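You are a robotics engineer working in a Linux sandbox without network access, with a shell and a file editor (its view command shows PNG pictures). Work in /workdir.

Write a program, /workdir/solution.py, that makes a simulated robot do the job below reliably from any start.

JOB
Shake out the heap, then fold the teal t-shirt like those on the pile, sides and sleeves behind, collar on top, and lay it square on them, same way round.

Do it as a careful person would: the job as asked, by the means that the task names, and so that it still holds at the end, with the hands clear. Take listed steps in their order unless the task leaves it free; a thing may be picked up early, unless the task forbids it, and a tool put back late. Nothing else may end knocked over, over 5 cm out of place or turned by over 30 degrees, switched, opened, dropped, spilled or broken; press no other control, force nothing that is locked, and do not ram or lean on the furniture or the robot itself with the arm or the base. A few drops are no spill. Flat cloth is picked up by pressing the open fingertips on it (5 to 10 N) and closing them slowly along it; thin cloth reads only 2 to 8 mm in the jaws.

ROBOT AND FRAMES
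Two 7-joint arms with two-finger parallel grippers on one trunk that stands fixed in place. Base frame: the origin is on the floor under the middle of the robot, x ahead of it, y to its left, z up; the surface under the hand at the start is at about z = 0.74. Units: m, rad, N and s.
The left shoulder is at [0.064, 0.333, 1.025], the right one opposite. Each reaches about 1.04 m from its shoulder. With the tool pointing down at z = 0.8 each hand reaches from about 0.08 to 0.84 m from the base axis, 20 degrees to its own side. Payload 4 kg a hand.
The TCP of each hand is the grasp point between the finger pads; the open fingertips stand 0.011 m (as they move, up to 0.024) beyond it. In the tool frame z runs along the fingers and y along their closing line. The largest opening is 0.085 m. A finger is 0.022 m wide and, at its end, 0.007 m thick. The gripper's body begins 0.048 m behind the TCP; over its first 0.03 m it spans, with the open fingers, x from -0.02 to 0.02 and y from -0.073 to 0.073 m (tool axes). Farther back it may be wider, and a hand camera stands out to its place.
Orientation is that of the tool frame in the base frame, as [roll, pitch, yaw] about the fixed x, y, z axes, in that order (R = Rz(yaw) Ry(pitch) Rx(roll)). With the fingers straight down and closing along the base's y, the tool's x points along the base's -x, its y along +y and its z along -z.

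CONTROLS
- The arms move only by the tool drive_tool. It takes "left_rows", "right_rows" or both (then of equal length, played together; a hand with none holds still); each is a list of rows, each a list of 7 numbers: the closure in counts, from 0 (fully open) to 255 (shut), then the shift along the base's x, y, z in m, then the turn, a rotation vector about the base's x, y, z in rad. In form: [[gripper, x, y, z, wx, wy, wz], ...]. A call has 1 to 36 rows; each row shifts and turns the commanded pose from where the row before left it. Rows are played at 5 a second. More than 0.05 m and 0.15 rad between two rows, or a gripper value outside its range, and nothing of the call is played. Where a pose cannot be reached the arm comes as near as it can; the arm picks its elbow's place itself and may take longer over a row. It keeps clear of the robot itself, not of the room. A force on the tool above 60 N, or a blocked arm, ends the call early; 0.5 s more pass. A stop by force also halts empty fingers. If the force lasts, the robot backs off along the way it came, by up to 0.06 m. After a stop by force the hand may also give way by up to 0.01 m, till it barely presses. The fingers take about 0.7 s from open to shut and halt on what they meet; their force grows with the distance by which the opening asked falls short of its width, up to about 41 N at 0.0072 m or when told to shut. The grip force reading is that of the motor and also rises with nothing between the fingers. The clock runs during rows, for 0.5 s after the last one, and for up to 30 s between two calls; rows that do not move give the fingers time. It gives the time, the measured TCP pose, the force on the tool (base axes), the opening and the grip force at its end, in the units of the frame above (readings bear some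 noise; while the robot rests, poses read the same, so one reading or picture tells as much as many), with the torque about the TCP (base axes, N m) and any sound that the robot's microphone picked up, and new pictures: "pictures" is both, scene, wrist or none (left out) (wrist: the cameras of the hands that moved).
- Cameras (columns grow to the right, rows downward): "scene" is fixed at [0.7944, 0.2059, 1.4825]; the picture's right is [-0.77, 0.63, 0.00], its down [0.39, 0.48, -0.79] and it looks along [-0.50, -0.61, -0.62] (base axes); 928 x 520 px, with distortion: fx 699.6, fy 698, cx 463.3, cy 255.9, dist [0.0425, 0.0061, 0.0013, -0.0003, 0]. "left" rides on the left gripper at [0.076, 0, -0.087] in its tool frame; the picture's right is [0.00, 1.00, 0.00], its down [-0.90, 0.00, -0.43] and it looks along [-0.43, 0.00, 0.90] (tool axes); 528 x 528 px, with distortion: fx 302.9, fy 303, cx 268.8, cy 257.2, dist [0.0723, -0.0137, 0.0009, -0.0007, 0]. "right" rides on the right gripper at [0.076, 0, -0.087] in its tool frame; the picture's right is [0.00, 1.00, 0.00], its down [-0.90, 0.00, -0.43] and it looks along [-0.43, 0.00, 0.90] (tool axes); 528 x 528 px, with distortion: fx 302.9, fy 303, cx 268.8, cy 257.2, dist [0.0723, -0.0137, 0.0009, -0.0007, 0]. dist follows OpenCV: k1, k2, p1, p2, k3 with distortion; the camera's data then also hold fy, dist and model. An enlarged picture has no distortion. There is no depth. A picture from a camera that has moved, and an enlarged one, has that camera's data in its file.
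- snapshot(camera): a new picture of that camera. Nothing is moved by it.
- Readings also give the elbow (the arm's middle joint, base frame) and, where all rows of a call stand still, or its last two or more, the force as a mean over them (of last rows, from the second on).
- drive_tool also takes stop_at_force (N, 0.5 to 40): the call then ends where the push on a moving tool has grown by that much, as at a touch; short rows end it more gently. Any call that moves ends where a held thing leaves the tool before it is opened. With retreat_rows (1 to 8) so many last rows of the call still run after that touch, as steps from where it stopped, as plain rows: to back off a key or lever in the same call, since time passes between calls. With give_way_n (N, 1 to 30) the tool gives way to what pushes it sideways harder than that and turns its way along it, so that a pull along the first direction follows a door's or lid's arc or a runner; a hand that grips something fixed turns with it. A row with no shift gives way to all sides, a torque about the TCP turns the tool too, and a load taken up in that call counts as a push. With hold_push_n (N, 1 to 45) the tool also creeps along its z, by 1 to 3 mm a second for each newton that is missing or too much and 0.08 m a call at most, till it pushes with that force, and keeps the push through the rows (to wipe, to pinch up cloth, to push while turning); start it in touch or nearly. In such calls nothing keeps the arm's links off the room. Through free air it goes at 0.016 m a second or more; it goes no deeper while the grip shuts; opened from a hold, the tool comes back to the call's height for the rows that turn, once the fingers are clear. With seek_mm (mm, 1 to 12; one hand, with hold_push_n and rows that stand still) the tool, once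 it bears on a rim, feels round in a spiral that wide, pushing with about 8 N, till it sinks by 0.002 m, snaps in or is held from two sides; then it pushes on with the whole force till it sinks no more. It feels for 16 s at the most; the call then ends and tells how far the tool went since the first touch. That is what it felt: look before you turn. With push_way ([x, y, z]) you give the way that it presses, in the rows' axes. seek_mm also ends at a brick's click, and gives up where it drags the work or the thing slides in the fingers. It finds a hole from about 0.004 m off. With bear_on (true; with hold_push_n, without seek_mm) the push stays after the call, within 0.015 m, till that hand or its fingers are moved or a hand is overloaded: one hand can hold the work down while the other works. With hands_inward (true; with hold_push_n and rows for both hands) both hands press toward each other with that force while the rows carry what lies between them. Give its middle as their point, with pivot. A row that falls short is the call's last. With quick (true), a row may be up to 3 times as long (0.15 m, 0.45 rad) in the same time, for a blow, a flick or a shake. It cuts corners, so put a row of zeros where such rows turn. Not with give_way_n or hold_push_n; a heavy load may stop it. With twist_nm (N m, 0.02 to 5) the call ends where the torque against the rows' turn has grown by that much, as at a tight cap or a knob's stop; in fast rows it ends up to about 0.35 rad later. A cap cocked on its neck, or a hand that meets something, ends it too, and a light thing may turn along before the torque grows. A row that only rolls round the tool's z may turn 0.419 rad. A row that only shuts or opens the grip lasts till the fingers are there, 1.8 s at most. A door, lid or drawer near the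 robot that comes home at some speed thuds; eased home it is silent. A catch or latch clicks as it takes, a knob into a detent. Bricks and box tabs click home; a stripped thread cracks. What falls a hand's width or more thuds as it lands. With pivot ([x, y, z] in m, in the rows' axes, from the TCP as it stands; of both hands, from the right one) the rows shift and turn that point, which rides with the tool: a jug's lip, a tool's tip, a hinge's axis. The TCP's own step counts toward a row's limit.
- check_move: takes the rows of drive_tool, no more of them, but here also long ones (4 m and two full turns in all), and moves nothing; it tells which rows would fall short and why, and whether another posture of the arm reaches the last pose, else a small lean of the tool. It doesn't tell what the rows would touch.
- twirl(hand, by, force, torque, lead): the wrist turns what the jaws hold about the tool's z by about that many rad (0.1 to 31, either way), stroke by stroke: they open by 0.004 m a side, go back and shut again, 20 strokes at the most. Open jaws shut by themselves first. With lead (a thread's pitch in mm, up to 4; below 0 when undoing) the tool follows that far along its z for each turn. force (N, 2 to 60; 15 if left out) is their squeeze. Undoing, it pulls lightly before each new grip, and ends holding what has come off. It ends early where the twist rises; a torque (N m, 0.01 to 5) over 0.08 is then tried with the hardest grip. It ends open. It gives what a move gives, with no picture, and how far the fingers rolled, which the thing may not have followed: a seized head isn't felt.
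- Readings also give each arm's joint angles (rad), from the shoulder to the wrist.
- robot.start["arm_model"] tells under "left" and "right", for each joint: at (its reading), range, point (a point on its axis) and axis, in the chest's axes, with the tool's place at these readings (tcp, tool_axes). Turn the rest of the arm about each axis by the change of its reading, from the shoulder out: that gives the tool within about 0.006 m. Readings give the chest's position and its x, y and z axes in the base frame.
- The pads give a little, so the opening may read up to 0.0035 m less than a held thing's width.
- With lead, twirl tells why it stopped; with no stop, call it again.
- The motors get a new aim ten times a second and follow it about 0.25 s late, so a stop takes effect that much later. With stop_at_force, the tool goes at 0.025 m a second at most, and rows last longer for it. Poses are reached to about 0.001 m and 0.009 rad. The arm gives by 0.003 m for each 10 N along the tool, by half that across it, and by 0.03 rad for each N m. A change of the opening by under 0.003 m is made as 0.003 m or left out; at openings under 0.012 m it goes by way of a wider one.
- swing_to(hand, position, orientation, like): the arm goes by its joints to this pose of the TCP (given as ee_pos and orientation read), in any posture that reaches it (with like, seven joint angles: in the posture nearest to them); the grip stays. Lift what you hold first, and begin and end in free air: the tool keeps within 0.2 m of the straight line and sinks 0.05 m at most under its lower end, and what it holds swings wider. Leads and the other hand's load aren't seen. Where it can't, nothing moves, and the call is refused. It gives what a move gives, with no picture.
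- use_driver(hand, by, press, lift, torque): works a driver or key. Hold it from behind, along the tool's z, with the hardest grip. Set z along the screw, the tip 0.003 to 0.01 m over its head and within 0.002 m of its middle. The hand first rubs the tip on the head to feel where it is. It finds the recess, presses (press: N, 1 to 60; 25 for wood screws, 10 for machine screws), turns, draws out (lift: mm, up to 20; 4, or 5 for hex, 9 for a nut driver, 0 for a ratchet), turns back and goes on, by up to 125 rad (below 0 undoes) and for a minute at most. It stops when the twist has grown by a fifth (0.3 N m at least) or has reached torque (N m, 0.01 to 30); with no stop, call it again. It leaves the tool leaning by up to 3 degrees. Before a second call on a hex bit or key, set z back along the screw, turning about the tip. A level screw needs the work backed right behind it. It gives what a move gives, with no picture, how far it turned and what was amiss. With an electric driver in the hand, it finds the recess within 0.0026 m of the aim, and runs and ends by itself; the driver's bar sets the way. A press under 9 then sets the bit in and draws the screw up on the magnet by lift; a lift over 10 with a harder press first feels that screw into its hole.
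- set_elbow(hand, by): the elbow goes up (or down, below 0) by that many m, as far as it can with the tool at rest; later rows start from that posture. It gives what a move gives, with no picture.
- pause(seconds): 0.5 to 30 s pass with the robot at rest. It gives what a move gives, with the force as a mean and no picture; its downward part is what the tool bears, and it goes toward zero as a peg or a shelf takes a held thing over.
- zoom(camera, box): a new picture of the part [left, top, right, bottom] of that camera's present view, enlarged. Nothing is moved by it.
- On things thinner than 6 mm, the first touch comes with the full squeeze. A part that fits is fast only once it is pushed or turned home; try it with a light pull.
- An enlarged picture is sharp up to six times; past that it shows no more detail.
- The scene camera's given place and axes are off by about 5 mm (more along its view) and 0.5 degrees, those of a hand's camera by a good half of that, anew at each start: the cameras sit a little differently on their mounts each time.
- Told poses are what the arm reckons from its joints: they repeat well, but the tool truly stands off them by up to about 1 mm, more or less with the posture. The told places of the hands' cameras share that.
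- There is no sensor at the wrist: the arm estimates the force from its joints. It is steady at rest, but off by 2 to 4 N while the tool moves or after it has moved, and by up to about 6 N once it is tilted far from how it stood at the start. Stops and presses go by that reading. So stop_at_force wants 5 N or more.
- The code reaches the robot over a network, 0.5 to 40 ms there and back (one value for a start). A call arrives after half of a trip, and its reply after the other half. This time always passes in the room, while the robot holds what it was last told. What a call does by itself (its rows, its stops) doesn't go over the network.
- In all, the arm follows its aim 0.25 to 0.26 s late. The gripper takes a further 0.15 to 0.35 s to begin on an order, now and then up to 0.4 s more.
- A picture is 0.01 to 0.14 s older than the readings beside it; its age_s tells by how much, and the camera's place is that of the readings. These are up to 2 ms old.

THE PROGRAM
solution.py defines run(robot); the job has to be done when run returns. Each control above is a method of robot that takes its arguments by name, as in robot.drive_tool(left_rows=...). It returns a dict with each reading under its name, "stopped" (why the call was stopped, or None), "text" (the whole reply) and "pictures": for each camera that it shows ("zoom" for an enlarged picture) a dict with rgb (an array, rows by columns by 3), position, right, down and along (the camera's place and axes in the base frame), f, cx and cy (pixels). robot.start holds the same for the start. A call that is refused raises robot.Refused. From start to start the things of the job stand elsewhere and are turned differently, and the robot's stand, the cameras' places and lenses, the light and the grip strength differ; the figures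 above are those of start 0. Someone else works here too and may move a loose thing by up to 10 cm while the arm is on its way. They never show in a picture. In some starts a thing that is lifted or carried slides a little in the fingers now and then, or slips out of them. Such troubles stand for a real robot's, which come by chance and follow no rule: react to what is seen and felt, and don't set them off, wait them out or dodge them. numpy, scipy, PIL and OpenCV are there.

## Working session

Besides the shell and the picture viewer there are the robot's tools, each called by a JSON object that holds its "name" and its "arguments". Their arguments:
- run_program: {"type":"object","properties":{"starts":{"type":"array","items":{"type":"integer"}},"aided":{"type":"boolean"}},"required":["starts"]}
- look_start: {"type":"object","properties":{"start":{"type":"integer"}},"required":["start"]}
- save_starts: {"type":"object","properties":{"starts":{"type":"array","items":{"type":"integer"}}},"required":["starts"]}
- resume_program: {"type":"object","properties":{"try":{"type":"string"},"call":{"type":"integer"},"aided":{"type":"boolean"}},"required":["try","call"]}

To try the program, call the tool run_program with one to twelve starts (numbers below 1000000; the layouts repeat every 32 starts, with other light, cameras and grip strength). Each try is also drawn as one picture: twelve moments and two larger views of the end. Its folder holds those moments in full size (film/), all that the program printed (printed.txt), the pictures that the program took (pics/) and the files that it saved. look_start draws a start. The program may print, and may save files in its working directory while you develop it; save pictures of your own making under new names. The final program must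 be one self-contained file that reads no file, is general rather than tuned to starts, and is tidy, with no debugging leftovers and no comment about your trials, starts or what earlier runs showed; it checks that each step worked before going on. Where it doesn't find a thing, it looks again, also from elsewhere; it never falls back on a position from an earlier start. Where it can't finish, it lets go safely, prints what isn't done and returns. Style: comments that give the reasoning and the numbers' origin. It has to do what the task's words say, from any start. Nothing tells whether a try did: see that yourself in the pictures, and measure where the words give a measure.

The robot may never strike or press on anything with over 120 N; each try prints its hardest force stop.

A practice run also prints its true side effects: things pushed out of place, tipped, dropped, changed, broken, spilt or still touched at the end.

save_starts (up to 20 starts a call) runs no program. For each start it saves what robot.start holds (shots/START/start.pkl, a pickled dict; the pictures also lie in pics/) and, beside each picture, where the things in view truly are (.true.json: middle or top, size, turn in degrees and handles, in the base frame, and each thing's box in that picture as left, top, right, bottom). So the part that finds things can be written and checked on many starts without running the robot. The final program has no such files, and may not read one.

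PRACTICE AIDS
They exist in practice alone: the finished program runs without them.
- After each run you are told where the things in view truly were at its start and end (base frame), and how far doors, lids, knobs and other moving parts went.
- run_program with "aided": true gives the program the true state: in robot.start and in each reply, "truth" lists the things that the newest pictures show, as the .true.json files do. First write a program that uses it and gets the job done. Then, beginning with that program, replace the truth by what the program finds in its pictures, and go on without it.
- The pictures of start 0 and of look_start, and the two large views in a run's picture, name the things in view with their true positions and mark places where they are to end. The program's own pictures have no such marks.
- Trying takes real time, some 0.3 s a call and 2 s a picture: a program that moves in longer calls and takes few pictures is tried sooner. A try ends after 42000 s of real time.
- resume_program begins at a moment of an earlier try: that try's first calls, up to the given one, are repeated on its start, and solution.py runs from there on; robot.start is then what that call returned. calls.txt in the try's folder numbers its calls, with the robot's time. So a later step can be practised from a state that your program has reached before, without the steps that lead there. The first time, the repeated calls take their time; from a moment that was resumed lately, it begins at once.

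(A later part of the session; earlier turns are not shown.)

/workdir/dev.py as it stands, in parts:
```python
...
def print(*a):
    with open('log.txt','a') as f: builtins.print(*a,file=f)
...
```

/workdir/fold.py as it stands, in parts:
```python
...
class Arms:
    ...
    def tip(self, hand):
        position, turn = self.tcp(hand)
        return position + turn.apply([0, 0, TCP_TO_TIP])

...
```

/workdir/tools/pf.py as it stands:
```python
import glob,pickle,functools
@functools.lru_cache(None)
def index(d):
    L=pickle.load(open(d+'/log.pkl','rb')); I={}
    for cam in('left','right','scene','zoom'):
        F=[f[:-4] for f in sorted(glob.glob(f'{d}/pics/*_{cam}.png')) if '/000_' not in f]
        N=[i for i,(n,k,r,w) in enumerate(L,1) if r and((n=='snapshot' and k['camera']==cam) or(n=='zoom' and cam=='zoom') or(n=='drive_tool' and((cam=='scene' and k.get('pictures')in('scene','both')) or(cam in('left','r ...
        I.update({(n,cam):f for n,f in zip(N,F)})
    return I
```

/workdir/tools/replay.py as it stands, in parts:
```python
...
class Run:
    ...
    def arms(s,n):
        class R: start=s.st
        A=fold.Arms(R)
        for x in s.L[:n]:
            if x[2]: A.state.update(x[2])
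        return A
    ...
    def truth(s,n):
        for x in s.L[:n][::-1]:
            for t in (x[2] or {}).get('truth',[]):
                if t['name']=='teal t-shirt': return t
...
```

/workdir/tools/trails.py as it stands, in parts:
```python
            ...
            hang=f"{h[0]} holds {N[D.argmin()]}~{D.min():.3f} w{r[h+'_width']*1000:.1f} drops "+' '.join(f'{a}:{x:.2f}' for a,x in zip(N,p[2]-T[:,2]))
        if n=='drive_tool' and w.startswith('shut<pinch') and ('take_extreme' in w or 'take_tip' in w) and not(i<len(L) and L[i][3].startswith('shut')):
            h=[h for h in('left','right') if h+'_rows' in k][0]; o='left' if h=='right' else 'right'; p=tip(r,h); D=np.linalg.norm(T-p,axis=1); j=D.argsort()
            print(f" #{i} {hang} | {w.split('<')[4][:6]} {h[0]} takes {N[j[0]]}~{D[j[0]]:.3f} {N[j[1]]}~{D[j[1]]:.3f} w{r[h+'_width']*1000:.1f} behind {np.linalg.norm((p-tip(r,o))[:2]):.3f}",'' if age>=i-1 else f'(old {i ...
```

View /workdir/v/b.png

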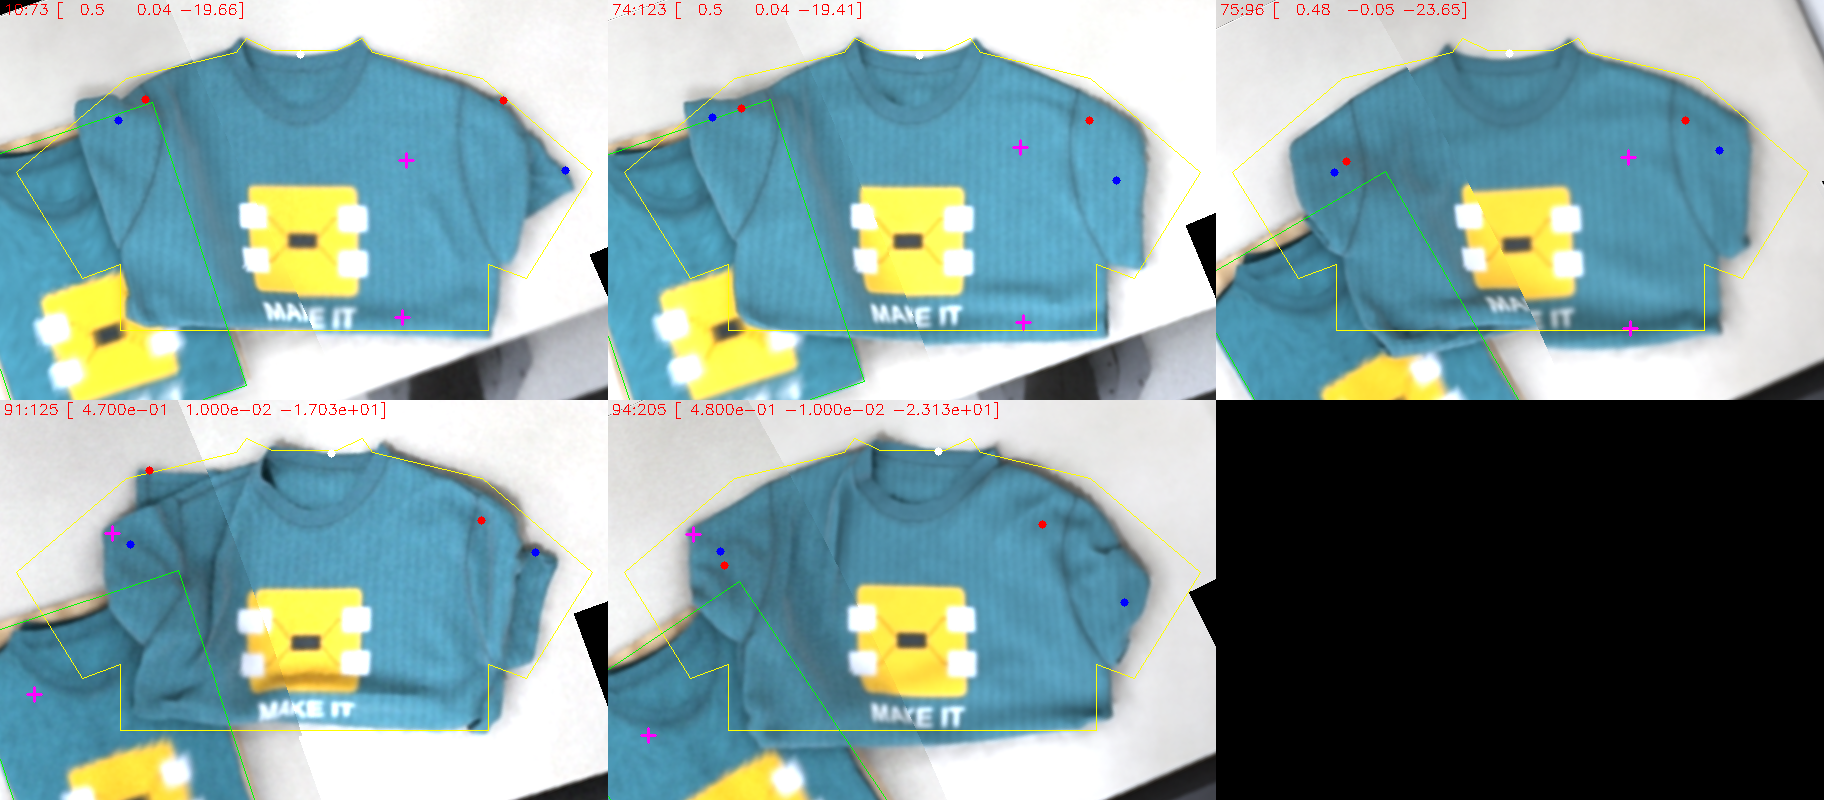

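View /workdir/v/a.png

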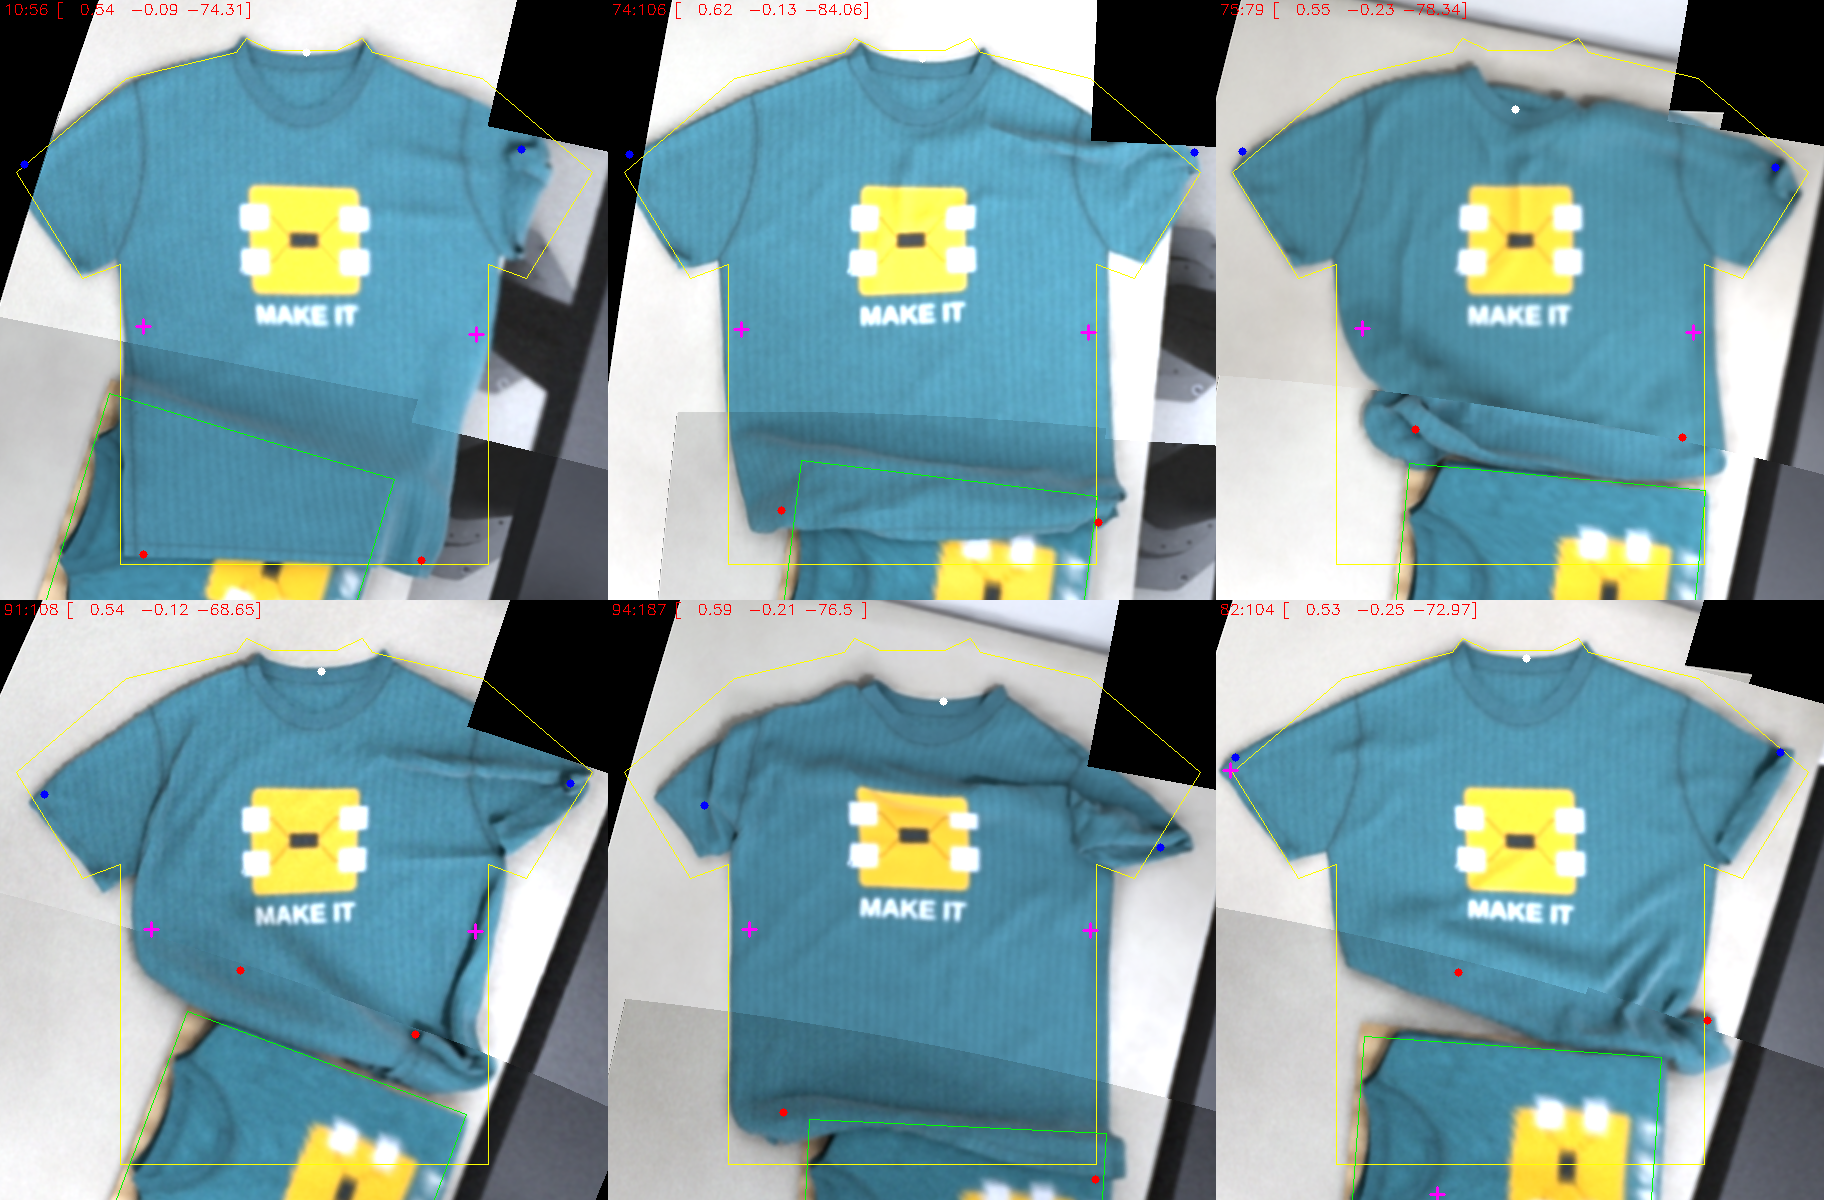

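```bash
cd /workdir/tools; sed -i "s/w.startswith('shut<pinch')/'shut<pinch' in w/; s/L\[i\]\[3\].startswith('shut')/'shut' in L[i][3]/; s/w.split('<')\[4\]\[:6\]/w.split('take_tip<')[-1][:6]/" trails.py; python trails.py 014; cat tipsheet.py
```

```text
== 014_start64
 #24 r holds N~0.104 w7.5 drops H0:0.44 H1:0.56 S0:0.42 S1:0.17 N:0.09 | trail< l takes H1~0.022 H0~0.086 w2.5 behind 0.332 
 #34 l holds H1~0.190 w2.5 drops H0:0.19 H1:0.19 S0:0.61 S1:0.61 N:0.62 | trail< r takes N~0.096 S1~0.115 w5.3 behind 0.345 
 #51  | take_s r takes H1~0.197 H0~0.221 w2.5 behind 0.277 
 #61 r holds H1~0.229 w2.0 drops H0:0.23 H1:0.22 S0:0.65 S1:0.65 N:0.77 | trail< l takes N~0.031 S0~0.149 w4.5 behind 0.357 
 #76  | take_s r takes S1~0.096 S0~0.167 w4.0 behind 0.375 
 #96  | grasp< r takes N~0.071 S0~0.196 w4.0 behind 0.335 
 #106 r holds N~0.077 w3.5 drops H0:0.58 H1:0.53 S0:0.22 S1:0.34 N:0.04 | trail< l takes H0~0.028 H1~0.058 w3.5 behind 0.193 
 #116 l holds H0~0.077 w3.2 drops H0:0.07 H1:0.32 S0:0.66 S1:0.53 N:0.69 | trail< r takes N~0.012 S1~0.066 w6.5 behind 0.281 
 #134  | take_s r takes H1~0.104 H0~0.324 w2.0 behind 0.280 
 #144 r holds H1~0.160 w1.5 drops H0:0.34 H1:0.15 S0:0.62 S1:0.71 N:0.68 | trail< l takes S1~0.087 N~0.176 w4.7 behind 0.400 
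 #161  | take_s r takes S0~0.015 H0~0.238 w3.5 behind 0.419 
 #171 r holds S0~0.015 w3.5 drops H0:0.80 H1:0.57 S0:-0.01 S1:0.71 N:0.38 | trail< l takes H0~0.006 S1~0.134 w3.2 behind 0.403 
 #185  | take_s r takes S1~0.017 H1~0.178 w2.7 behind 0.530 
== 014_start65
== 014_start66
== 014_start69
== 014_start74
 #24 r holds N~0.091 w8.4 drops H0:0.43 H1:0.54 S0:0.42 S1:0.17 N:0.07 | trail< l takes H1~0.021 H0~0.129 w6.7 behind 0.321 
 #34 l holds H1~0.197 w4.0 drops H0:0.21 H1:0.19 S0:0.60 S1:0.61 N:0.61 | trail< r takes S1~0.010 S0~0.024 w3.2 behind 0.227 
 #44 r holds S1~0.010 w3.2 drops H0:0.51 H1:0.73 S0:0.66 S1:0.01 N:0.33 | trail< l takes H1~0.009 S0~0.130 w4.4 behind 0.338 
 #58  | take_s r takes S0~0.012 H0~0.217 w2.7 behind 0.533 
== 014_start75
 #24 r holds N~0.119 w6.9 drops H0:0.44 H1:0.57 S0:0.42 S1:0.17 N:0.11 | trail< l takes H1~0.017 H0~0.155 w4.8 behind 0.389 
 #34 l holds H1~0.017 w2.3 drops H0:0.44 H1:0.02 S0:0.56 S1:0.78 N:0.70 | trail< r takes S1~0.006 N~0.263 w4.8 behind 0.459 
 #48  | take_s r takes S0~0.017 H0~0.182 w4.4 behind 0.477 
== 014_start80
== 014_start82
 #24 r holds N~0.097 w6.4 drops H0:0.44 H1:0.56 S0:0.42 S1:0.18 N:0.08 | trail< l takes H1~0.017 H0~0.146 w8.0 behind 0.368 
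 #34 l holds H1~0.020 w7.0 drops H0:0.32 H1:0.01 S0:0.54 S1:0.68 N:0.63 | trail< r takes S1~0.011 N~0.070 w3.5 behind 0.273 
 #48  | take_s r takes S0~0.002 H0~0.257 w4.5 behind 0.543 
 #67  | grasp< r takes S1~0.002 H0~0.376 w4.5 behind 0.585 
 #77 r holds S1~0.003 w4.5 drops H0:0.57 H1:0.80 S0:0.72 S1:0.00 N:0.38 | trail< l takes H1~0.031 S0~0.182 w3.8 behind 0.438 
 #92  | take_s r takes S0~0.012 H0~0.132 w4.8 behind 0.431 
 #111  | grasp< r takes S1~0.013 H0~0.381 w3.5 behind 0.590 
 #121 r holds S1~0.011 w3.5 drops H0:0.57 H1:0.80 S0:0.72 S1:0.01 N:0.38 | trail< l takes H1~0.011 S0~0.181 w6.4 behind 0.408 
 #136  | take_s r takes S0~0.017 H0~0.109 w3.2 behind 0.433 
 #155  | grasp< r takes S1~0.012 H0~0.377 w3.8 behind 0.569 
 #165 r holds S1~0.012 w3.8 drops H0:0.57 H1:0.79 S0:0.72 S1:0.01 N:0.38 | trail< l takes H1~0.008 S0~0.207 w4.5 behind 0.415 
== 014_start88
== 014_start91
 #24 r holds N~0.104 w7.6 drops H0:0.45 H1:0.59 S0:0.42 S1:0.18 N:0.09 | trail< l takes H1~0.019 H0~0.158 w8.4 behind 0.403 
 #45 r holds S0~0.218 w2.4 drops H0:0.56 H1:0.30 S0:0.21 S1:0.60 N:0.37 | trail< l takes H0~0.014 S1~0.019 w6.0 behind 0.362 
 #55 l holds H0~0.013 w5.2 drops H0:0.01 H1:0.40 S0:0.67 S1:0.01 N:0.36 | trail< r takes S0~0.038 H1~0.173 w4.1 behind 0.226 
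 #65 r holds S0~0.029 w4.1 drops H0:0.73 H1:0.52 S0:0.03 S1:0.60 N:0.24 | trail< l takes H0~0.003 S1~0.162 w3.6 behind 0.339 
 #79  | take_s r takes S1~0.009 H1~0.131 w4.1 behind 0.523 
 #132  | grasp< r takes S1~0.022 H0~0.091 w5.2 behind 0.225 
 #142 r holds S1~0.023 w4.3 drops H0:0.57 H1:0.78 S0:0.66 S1:0.01 N:0.31 | trail< l takes H1~0.022 H0~0.138 w6.4 behind 0.364 
 #159  | take_s r takes H0~0.018 S0~0.168 w3.2 behind 0.362 
 #170 r holds H0~0.019 w3.2 drops H0:-0.02 H1:0.44 S0:0.79 S1:0.57 N:0.71 | trail< l takes S0~0.016 N~0.138 w3.6 behind 0.460 
 #187  | take_s r takes S1~0.018 H1~0.119 w4.1 behind 0.559 
== 014_start92
== 014_start94
 #24 r holds N~0.091 w8.0 drops H0:0.44 H1:0.55 S0:0.42 S1:0.17 N:0.08 | trail< l takes H1~0.011 H0~0.097 w6.7 behind 0.370 
 #34 l holds H1~0.012 w4.8 drops H0:0.24 H1:0.01 S0:0.53 S1:0.64 N:0.63 | trail< r takes S1~0.014 S0~0.078 w4.0 behind 0.259 
 #44 r holds S1~0.015 w4.0 drops H0:0.51 H1:0.75 S0:0.65 S1:0.01 N:0.32 | trail< l takes H1~0.018 S0~0.058 w2.9 behind 0.278 
 #58  | take_s r takes H0~0.005 S0~0.160 w4.0 behind 0.414 
 #77  | grasp< r takes H0~0.029 H1~0.417 w3.2 behind 0.675 
 #87 r holds H0~0.015 w2.9 drops H0:-0.01 H1:0.42 S0:0.77 S1:0.56 N:0.72 | trail< l takes S0~0.006 N~0.142 w4.8 behind 0.394 
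 #105  | take_s r takes S1~0.014 H1~0.196 w2.4 behind 0.564 
 #115 r holds S1~0.019 w2.4 drops H0:0.56 H1:0.80 S0:0.72 S1:0.01 N:0.38 | trail< l takes H1~0.013 S0~0.158 w3.5 behind 0.415 
 #130  | take_s r takes S0~0.032 H0~0.162 w3.5 behind 0.496 
 #212  | grasp< r takes S1~0.040 H0~0.053 w4.8 behind 0.257 
 #222 r holds S1~0.040 w4.5 drops H0:0.56 H1:0.79 S0:0.66 S1:0.04 N:0.30 | trail< l takes H1~0.012 H0~0.124 w4.5 behind 0.379 
# usage: tipsheet.py per size run:calls ... : wrist photos with true corners and next pinch
from replay import *
per,size=int(sys.argv[1]),int(sys.argv[2]); ims=[]
for a in sys.argv[3:]:
    name,calls=a.split(':'); R=Run(name)
    for n in map(int,calls.split(',')):
        while R.L[n-1][0]!='snapshot': n-=1
        pic=R.photo(n).picture; im=pic['rgb'][...,::-1].copy(); T=R.truth(n); im=cv2.resize(im,None,fx=2,fy=2,interpolation=cv2.INTER_CUBIC); im=np.clip(im*1.3,0,255).astype(np.uint8)
        P=lambda p:tuple(int(2*x[0]) for x in fold.project(pic,np.array([p],float))); c0=(528,300)
        for p,c,t in zip(T['own_corners']+[T['neck']],[(0,0,255)]*2+[(255,0,0)]*2+[(255,255,255)],['H0','H1','S0','S1','N']):
            if p[2]<1: cv2.circle(im,P(p),4,c,-1); cv2.putText(im,t,P(p),0,.6,c,1)
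        for x in R.L[n:n+4]:
            if x[3].startswith('still<pinch') and x[2]:
                for h in fold.HANDS:
                    if h+'_rows' in x[1]:
                        p=np.array(x[2][h+'_ee_pos']); y=fold.Rotation.from_euler('xyz',x[2][h+'_orientation']).as_matrix(); p=p+.022*y[:,2]; w=x[2][h+'_width']/2
                        cv2.line(im,P(p-w*y[:,1]),P(p+w*y[:,1]),(0,255,0),1); c0=P(p)
                break
        im=cv2.getRectSubPix(im,(300,300),(c0[0],c0[1]-50)); im=cv2.resize(im,(size,size),interpolation=cv2.INTER_AREA)
        cv2.putText(im,f'{R.n}:{n}',(3,14),0,.5,(0,0,255),1); ims.append(im)
sheet(ims,per)
```

```bash
cd /workdir/tools; cat film.py; for r in 74 75 82 91 94; do echo $r; grep -E '^#' ../runs/014_start$r/log.txt | grep lay_flat | grep -v release | awk '{printf "%s %s; ", $1, substr($3,6,5)}'; echo; done
```

```text
# usage: film.py height width run:calls ...   calls like 12,15s,16l,17r (default camera: what exists, scene first)
import sys,cv2,numpy as np,os,pickle,glob
from pf import index
H=int(sys.argv[1]); W=int(sys.argv[2]); ims=[]
for a in sys.argv[3:]:
    run,calls=a.split(':'); d='/workdir/runs/'+run
    for c in calls.split(','):
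        cam={'s':'scene','l':'left','r':'right'}.get(c[-1]); n=int(c.rstrip('slr'))
        f=[index(d)[n,x]+'.png' for x in ([cam] if cam else('scene','left','right','zoom')) if (n,x) in index(d)]
        if not f: continue
        im=cv2.imread(f[0]); im=cv2.resize(im,(int(im.shape[1]*H/im.shape[0]),H),interpolation=cv2.INTER_AREA)
        cv2.putText(im,run.split('start')[-1]+':'+c,(3,14),0,0.5,(0,0,255),1); ims.append(im)
rows=[[]]
for im in ims:
    if sum(i.shape[1] for i in rows[-1])+im.shape[1]>W and rows[-1]: rows.append([])
    rows[-1].append(im)
rows=[np.hstack(r) for r in rows]; w=max(r.shape[1] for r in rows)
if os.path.exists('/workdir/v/a.png'): os.remove('/workdir/v/a.png')
cv2.imwrite('/workdir/v/a.png',np.vstack([np.pad(r,((0,0),(0,w-r.shape[1]),(0,0))) for r in rows]))
74
#59 lay<l; #60 lay<l; #61 shake; #62 carry; #63 carry; #64 carry; #77 lay<l; #78 lay<l; #79 shake; #80 carry; #81 carry; #82 carry; #95 lay<l; #96 lay<l; #97 shake; #98 carry; #99 carry; #100 carry; 
75
#49 lay<l; #50 lay<l; #51 shake; #52 carry; #53 carry; #54 carry; #68 lay<l; #69 lay<l; #70 shake; #71 carry; #72 carry; #73 carry; 
82
#49 lay<l; #50 lay<l; #51 shake; #52 carry; #53 carry; #54 carry; #93 lay<l; #94 lay<l; #95 shake; #96 carry; #97 carry; #98 carry; #137 lay<l; #138 lay<l; #139 shake; #140 carry; #141 carry; #142 carry; 
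91
#80 lay<l; #81 lay<l; #82 shake; #83 carry; #84 carry; #85 carry; #97 lay<l; #98 lay<l; #99 shake; #100 carry; #101 carry; #102 carry; 
94
#59 lay<l; #60 lay<l; #61 shake; #62 carry; #63 carry; #64 carry; #131 lay<l; #132 lay<l; #133 shake; #134 carry; #135 carry; #136 carry; 
```

```bash
cd /workdir/tools; python film.py 250 1800 014_start74:61,62,63,64 014_start75:51,52,53,54 014_start82:95,96,97,98 014_start91:82,83,84,85 014_start94:133,134,135,136; python - <<'E'
import sys; sys.path.insert(0,'/workdir/tools')
from replay import *
for name,calls in(('014_start74',(61,62,63,64,79,80,81,82,97,98,99,100)),('014_start75',(51,52,53,54,70,71,72,73)),('014_start82',(51,52,53,54,95,96,97,98,139,140,141,142)),('014_start91',(82,83,84,85,99,100,101,102)),('014_start94',(133,134,135,136)),('013_start10',(47,48,49,50))):
    R=Run(name)
    for n in calls:
        A=R.arms(n); T=R.truth(n); l=A.tip('left'); P=np.array(T['own_corners']+[T['neck']])
        print(R.n,n,'L',l.round(2),'R',(A.tip('right')-l).round(2),' '.join(f'{a}{(p-l).round(2)}' for a,p in zip(['H0','H1','S0','S1','N'],P)))
E
```

```text
74 61 L [0.82 0.2  1.51] R [-0.   -0.46  0.  ] H0[ 0.07 -0.05 -0.39] H1[ 0.01  0.01 -0.01] S0[-0.   -0.46 -0.01] S1[-0.04 -0.26 -0.69] N[-0.03 -0.49 -0.39]
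74 62 L [1.   0.2  1.42] R [-0.   -0.46  0.  ] H0[ 0.09 -0.04 -0.39] H1[ 0.01  0.01 -0.01] S0[ 0.   -0.46 -0.01] S1[-0.03 -0.25 -0.68] N[-0.03 -0.49 -0.39]
74 63 L [0.64 0.2  1.09] R [ 0.   -0.46 -0.  ] H0[ 0.11  0.1  -0.34] H1[-0.01  0.01 -0.02] S0[-0.01 -0.46 -0.01] S1[ 0.33 -0.26 -0.35] N[ 0.08 -0.53 -0.32]
74 64 L [0.32 0.2  0.8 ] R [-0.   -0.46 -0.01] H0[ 0.38  0.09 -0.02] H1[-0.01  0.01 -0.01] S0[-0.01 -0.46 -0.02] S1[ 0.62 -0.32 -0.06] N[ 0.3  -0.53 -0.06]
74 79 L [0.82 0.19 1.51] R [-0.   -0.45 -0.  ] H0[ 0.    0.06 -0.43] H1[0.01 0.02 0.01] S0[-0.02 -0.44 -0.02] S1[ 0.02 -0.38 -0.63] N[-0.04 -0.5  -0.29]
74 80 L [1.01 0.19 1.42] R [-0.   -0.45  0.  ] H0[ 0.02  0.05 -0.43] H1[0.   0.02 0.02] S0[-0.02 -0.44 -0.03] S1[-0.01 -0.39 -0.63] N[-0.05 -0.5  -0.28]
74 81 L [0.64 0.19 1.09] R [ 0.   -0.45 -0.  ] H0[ 0.1   0.04 -0.33] H1[ 0.02  0.01 -0.01] S0[-0.02 -0.43  0.01] S1[ 0.36 -0.38 -0.35] N[ 0.04 -0.54 -0.3 ]
74 82 L [0.32 0.19 0.8 ] R [ 0.   -0.45 -0.01] H0[ 0.41  0.03 -0.04] H1[ 0.02  0.01 -0.  ] S0[-0.02 -0.43 -0.  ] S1[ 0.64 -0.37 -0.06] N[ 0.3  -0.55 -0.06]
74 97 L [0.82 0.17 1.51] R [-0.   -0.43  0.  ] H0[-0.    0.06 -0.44] H1[ 0.01  0.   -0.01] S0[-0.01 -0.42 -0.03] S1[ 0.04 -0.38 -0.63] N[-0.03 -0.51 -0.28]
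74 98 L [1.   0.17 1.42] R [ 0.   -0.43 -0.  ] H0[ 0.01  0.07 -0.44] H1[ 0.01  0.   -0.01] S0[ 0.   -0.42 -0.04] S1[ 0.01 -0.37 -0.64] N[-0.02 -0.52 -0.29]
74 99 L [0.64 0.17 1.09] R [-0.   -0.43  0.  ] H0[ 0.11  0.04 -0.35] H1[ 0.01  0.01 -0.02] S0[-0.03 -0.42 -0.  ] S1[ 0.37 -0.38 -0.34] N[ 0.04 -0.52 -0.29]
74 100 L [0.32 0.17 0.81] R [ 0.   -0.43 -0.01] H0[ 0.43  0.04 -0.06] H1[ 0.02  0.01 -0.  ] S0[-0.03 -0.42 -0.02] S1[ 0.66 -0.38 -0.06] N[ 0.31 -0.53 -0.06]
75 51 L [0.82 0.08 1.51] R [ 0.   -0.43 -0.  ] H0[-0.03 -0.03 -0.44] H1[-0.01  0.   -0.02] S0[ 0.02 -0.44 -0.01] S1[-0.03 -0.31 -0.71] N[ 0.03 -0.5  -0.39]
75 52 L [0.96 0.07 1.42] R [ 0.   -0.43 -0.  ] H0[-0.04 -0.01 -0.44] H1[-0.   -0.   -0.02] S0[ 0.01 -0.45 -0.01] S1[-0.02 -0.3  -0.68] N[-0.   -0.5  -0.39]
75 53 L [0.59 0.08 1.09] R [-0.   -0.43  0.  ] H0[ 0.06 -0.02 -0.34] H1[-0.01  0.    0.  ] S0[-0.   -0.44 -0.02] S1[ 0.33 -0.29 -0.35] N[ 0.08 -0.46 -0.33]
75 54 L [0.28 0.08 0.8 ] R [-0.   -0.43 -0.01] H0[ 0.36 -0.   -0.05] H1[-0.02  0.    0.  ] S0[ 0.01 -0.45 -0.02] S1[ 0.6  -0.33 -0.06] N[ 0.31 -0.47 -0.06]
75 70 L [ 0.82 -0.02  1.51] R [ 0.   -0.34 -0.  ] H0[ 0.    0.04 -0.49] H1[-0.03 -0.   -0.13] S0[-0.01 -0.34  0.01] S1[ 0.02 -0.32 -0.62] N[-0.03 -0.39 -0.28]
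75 71 L [ 0.95 -0.02  1.42] R [-0.   -0.34  0.  ] H0[-0.01  0.06 -0.49] H1[-0.03  0.   -0.14] S0[-0.01 -0.34  0.  ] S1[ 0.02 -0.33 -0.62] N[-0.03 -0.37 -0.28]
75 72 L [ 0.59 -0.02  1.09] R [-0.   -0.34 -0.  ] H0[ 0.09  0.04 -0.35] H1[-0.05  0.01 -0.1 ] S0[ 0.   -0.34  0.01] S1[ 0.36 -0.31 -0.35] N[ 0.03 -0.37 -0.31]
75 73 L [ 0.28 -0.02  0.8 ] R [ 0.   -0.34 -0.01] H0[ 0.35  0.05 -0.06] H1[ 0.02 -0.01 -0.05] S0[ 0.   -0.34 -0.  ] S1[ 0.63 -0.25 -0.06] N[ 0.31 -0.37 -0.06]
82 51 L [0.82 0.01 1.51] R [-0.   -0.45 -0.  ] H0[ 0.08 -0.02 -0.33] H1[ 0.02  0.01 -0.02] S0[ 0.   -0.45 -0.  ] S1[-0.01 -0.19 -0.66] N[-0.01 -0.46 -0.39]
82 52 L [0.96 0.02 1.42] R [ 0.   -0.46 -0.  ] H0[ 0.03 -0.01 -0.33] H1[ 0.02  0.01 -0.01] S0[ 0.   -0.46  0.  ] S1[-0.03 -0.2  -0.66] N[-0.03 -0.46 -0.38]
82 53 L [0.59 0.02 1.09] R [ 0.   -0.45  0.  ] H0[ 0.07  0.01 -0.33] H1[-0.01  0.02 -0.02] S0[ 0.   -0.46 -0.  ] S1[ 0.35 -0.21 -0.35] N[ 0.1  -0.49 -0.33]
82 54 L [0.27 0.02 0.8 ] R [-0.   -0.45 -0.01] H0[ 0.29 -0.07 -0.05] H1[-0.    0.02 -0.  ] S0[ 0.   -0.46 -0.01] S1[ 0.63 -0.26 -0.06] N[ 0.33 -0.5  -0.06]
82 95 L [0.82 0.02 1.51] R [-0.   -0.46  0.  ] H0[-0.09 -0.1  -0.39] H1[ 0.03 -0.02 -0.03] S0[ 0.01 -0.46  0.01] S1[-0.01 -0.21 -0.67] N[-0.   -0.45 -0.38]
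82 96 L [0.96 0.02 1.42] R [-0.   -0.45  0.  ] H0[-0.03 -0.11 -0.4 ] H1[ 0.04 -0.02 -0.03] S0[ 0.01 -0.46  0.01] S1[ 0.01 -0.21 -0.67] N[ 0.04 -0.45 -0.38]
82 97 L [0.59 0.02 1.09] R [ 0.   -0.46 -0.  ] H0[-0.01 -0.08 -0.35] H1[ 0.01 -0.   -0.05] S0[ 0.01 -0.46 -0.01] S1[ 0.38 -0.21 -0.35] N[ 0.08 -0.46 -0.34]
82 98 L [0.28 0.02 0.8 ] R [-0.   -0.46 -0.01] H0[ 0.28 -0.09 -0.06] H1[ 0.03  0.   -0.02] S0[ 0.01 -0.46 -0.02] S1[ 0.63 -0.26 -0.06] N[ 0.31 -0.49 -0.06]
82 139 L [0.82 0.02 1.51] R [-0.   -0.46  0.  ] H0[-0.09 -0.09 -0.37] H1[ 0.02 -0.    0.01] S0[ 0.02 -0.46  0.01] S1[-0.   -0.21 -0.66] N[-0.01 -0.45 -0.36]
82 140 L [0.96 0.02 1.42] R [ 0.   -0.45 -0.  ] H0[-0.04 -0.09 -0.38] H1[ 0.02 -0.    0.01] S0[ 0.02 -0.46  0.01] S1[ 0.03 -0.22 -0.66] N[ 0.04 -0.45 -0.36]
82 141 L [0.59 0.02 1.09] R [ 0.   -0.46 -0.  ] H0[-0.02 -0.08 -0.35] H1[ 0.02 -0.   -0.02] S0[ 0.01 -0.46 -0.01] S1[ 0.36 -0.22 -0.35] N[ 0.07 -0.47 -0.32]
82 142 L [0.27 0.02 0.81] R [ 0.   -0.46 -0.01] H0[ 0.26 -0.09 -0.06] H1[ 0.02 -0.01 -0.02] S0[ 0.01 -0.46 -0.03] S1[ 0.6  -0.26 -0.06] N[ 0.29 -0.48 -0.06]
91 82 L [0.82 0.15 1.51] R [-0.   -0.44  0.  ] H0[ 0. -0. -0.] H1[-0.04 -0.05 -0.4 ] S0[-0.01 -0.24 -0.68] S1[ 0.01 -0.44 -0.  ] N[ 0.02 -0.47 -0.39]
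91 83 L [0.96 0.15 1.42] R [-0.   -0.44  0.  ] H0[ 0. -0. -0.] H1[-0.04 -0.03 -0.4 ] S0[-0.   -0.24 -0.67] S1[ 0.01 -0.44  0.  ] N[ 0.02 -0.48 -0.38]
91 84 L [0.59 0.15 1.09] R [ 0.   -0.44 -0.  ] H0[-0. -0. -0.] H1[ 0.03 -0.02 -0.35] S0[ 0.37 -0.25 -0.35] S1[ 0.   -0.44 -0.01] N[ 0.11 -0.5  -0.33]
91 85 L [0.28 0.15 0.8 ] R [ 0.   -0.44 -0.02] H0[-0. -0. -0.] H1[ 0.34 -0.02 -0.06] S0[ 0.64 -0.33 -0.06] S1[ 0.   -0.44 -0.02] N[ 0.32 -0.53 -0.06]
91 99 L [0.82 0.08 1.51] R [ 0.   -0.36 -0.  ] H0[-0.02 -0.05 -0.45] H1[ 0.06 -0.   -0.07] S0[-0.01 -0.36 -0.01] S1[-0.02 -0.12 -0.67] N[-0.03 -0.37 -0.39]
91 100 L [0.96 0.08 1.42] R [-0.   -0.36 -0.  ] H0[-0.01 -0.05 -0.45] H1[ 0.04 -0.02 -0.08] S0[-0.01 -0.36 -0.01] S1[-0.04 -0.11 -0.67] N[-0.05 -0.37 -0.39]
91 101 L [0.59 0.08 1.09] R [ 0.   -0.36 -0.  ] H0[ 0.02 -0.01 -0.35] H1[ 0.   -0.   -0.08] S0[-0.01 -0.36  0.01] S1[ 0.34 -0.13 -0.35] N[ 0.08 -0.4  -0.34]
91 102 L [0.27 0.08 0.8 ] R [-0.   -0.36 -0.01] H0[ 0.28 -0.01 -0.06] H1[ 0.05 -0.01 -0.02] S0[-0.01 -0.36 -0.01] S1[ 0.59 -0.13 -0.06] N[ 0.32 -0.4  -0.06]
94 133 L [0.82 0.13 1.5 ] R [-0.   -0.44  0.  ] H0[-0.04  0.02 -0.45] H1[-0.01  0.   -0.01] S0[ 0.02 -0.42 -0.02] S1[-0.06 -0.32 -0.69] N[ 0.01 -0.52 -0.37]
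94 134 L [0.96 0.14 1.42] R [ 0.   -0.44 -0.  ] H0[-0.    0.01 -0.45] H1[-0.01  0.   -0.01] S0[ 0.02 -0.42 -0.02] S1[-0.03 -0.29 -0.68] N[ 0.01 -0.51 -0.38]
94 135 L [0.59 0.13 1.09] R [-0.   -0.44  0.  ] H0[ 0.09  0.03 -0.35] H1[-0.01  0.    0.01] S0[ 0.02 -0.43 -0.03] S1[ 0.33 -0.3  -0.35] N[ 0.07 -0.49 -0.34]
94 136 L [0.27 0.13 0.8 ] R [ 0.   -0.44 -0.01] H0[ 0.39  0.03 -0.06] H1[-0.01  0.    0.01] S0[ 0.01 -0.43 -0.01] S1[ 0.58 -0.32 -0.06] N[ 0.32 -0.52 -0.06]
10 47 L [0.82 0.25 1.51] R [ 0.   -0.51 -0.  ] H0[ 0.01  0.11 -0.36] H1[-0.    0.01 -0.04] S0[ 0.01 -0.52  0.01] S1[ 0.01 -0.3  -0.66] N[ 0.01 -0.54 -0.37]
10 48 L [1.   0.25 1.41] R [ 0.   -0.51 -0.01] H0[-0.02  0.11 -0.35] H1[ 0.    0.01 -0.04] S0[ 0.01 -0.52  0.01] S1[-0.02 -0.28 -0.67] N[-0.01 -0.53 -0.38]
10 49 L [0.66 0.25 1.12] R [ 0.   -0.51 -0.  ] H0[-0.02  0.09 -0.33] H1[-0.04  0.01 -0.01] S0[ 0.02 -0.52 -0.01] S1[ 0.33 -0.31 -0.37] N[ 0.06 -0.56 -0.34]
10 50 L [0.31 0.25 0.79] R [-0.   -0.51  0.  ] H0[0.32 0.09 0.  ] H1[-0.04  0.01 -0.01] S0[ 0.01 -0.52 -0.01] S1[ 0.6  -0.34 -0.04] N[ 0.3  -0.57 -0.05]
```

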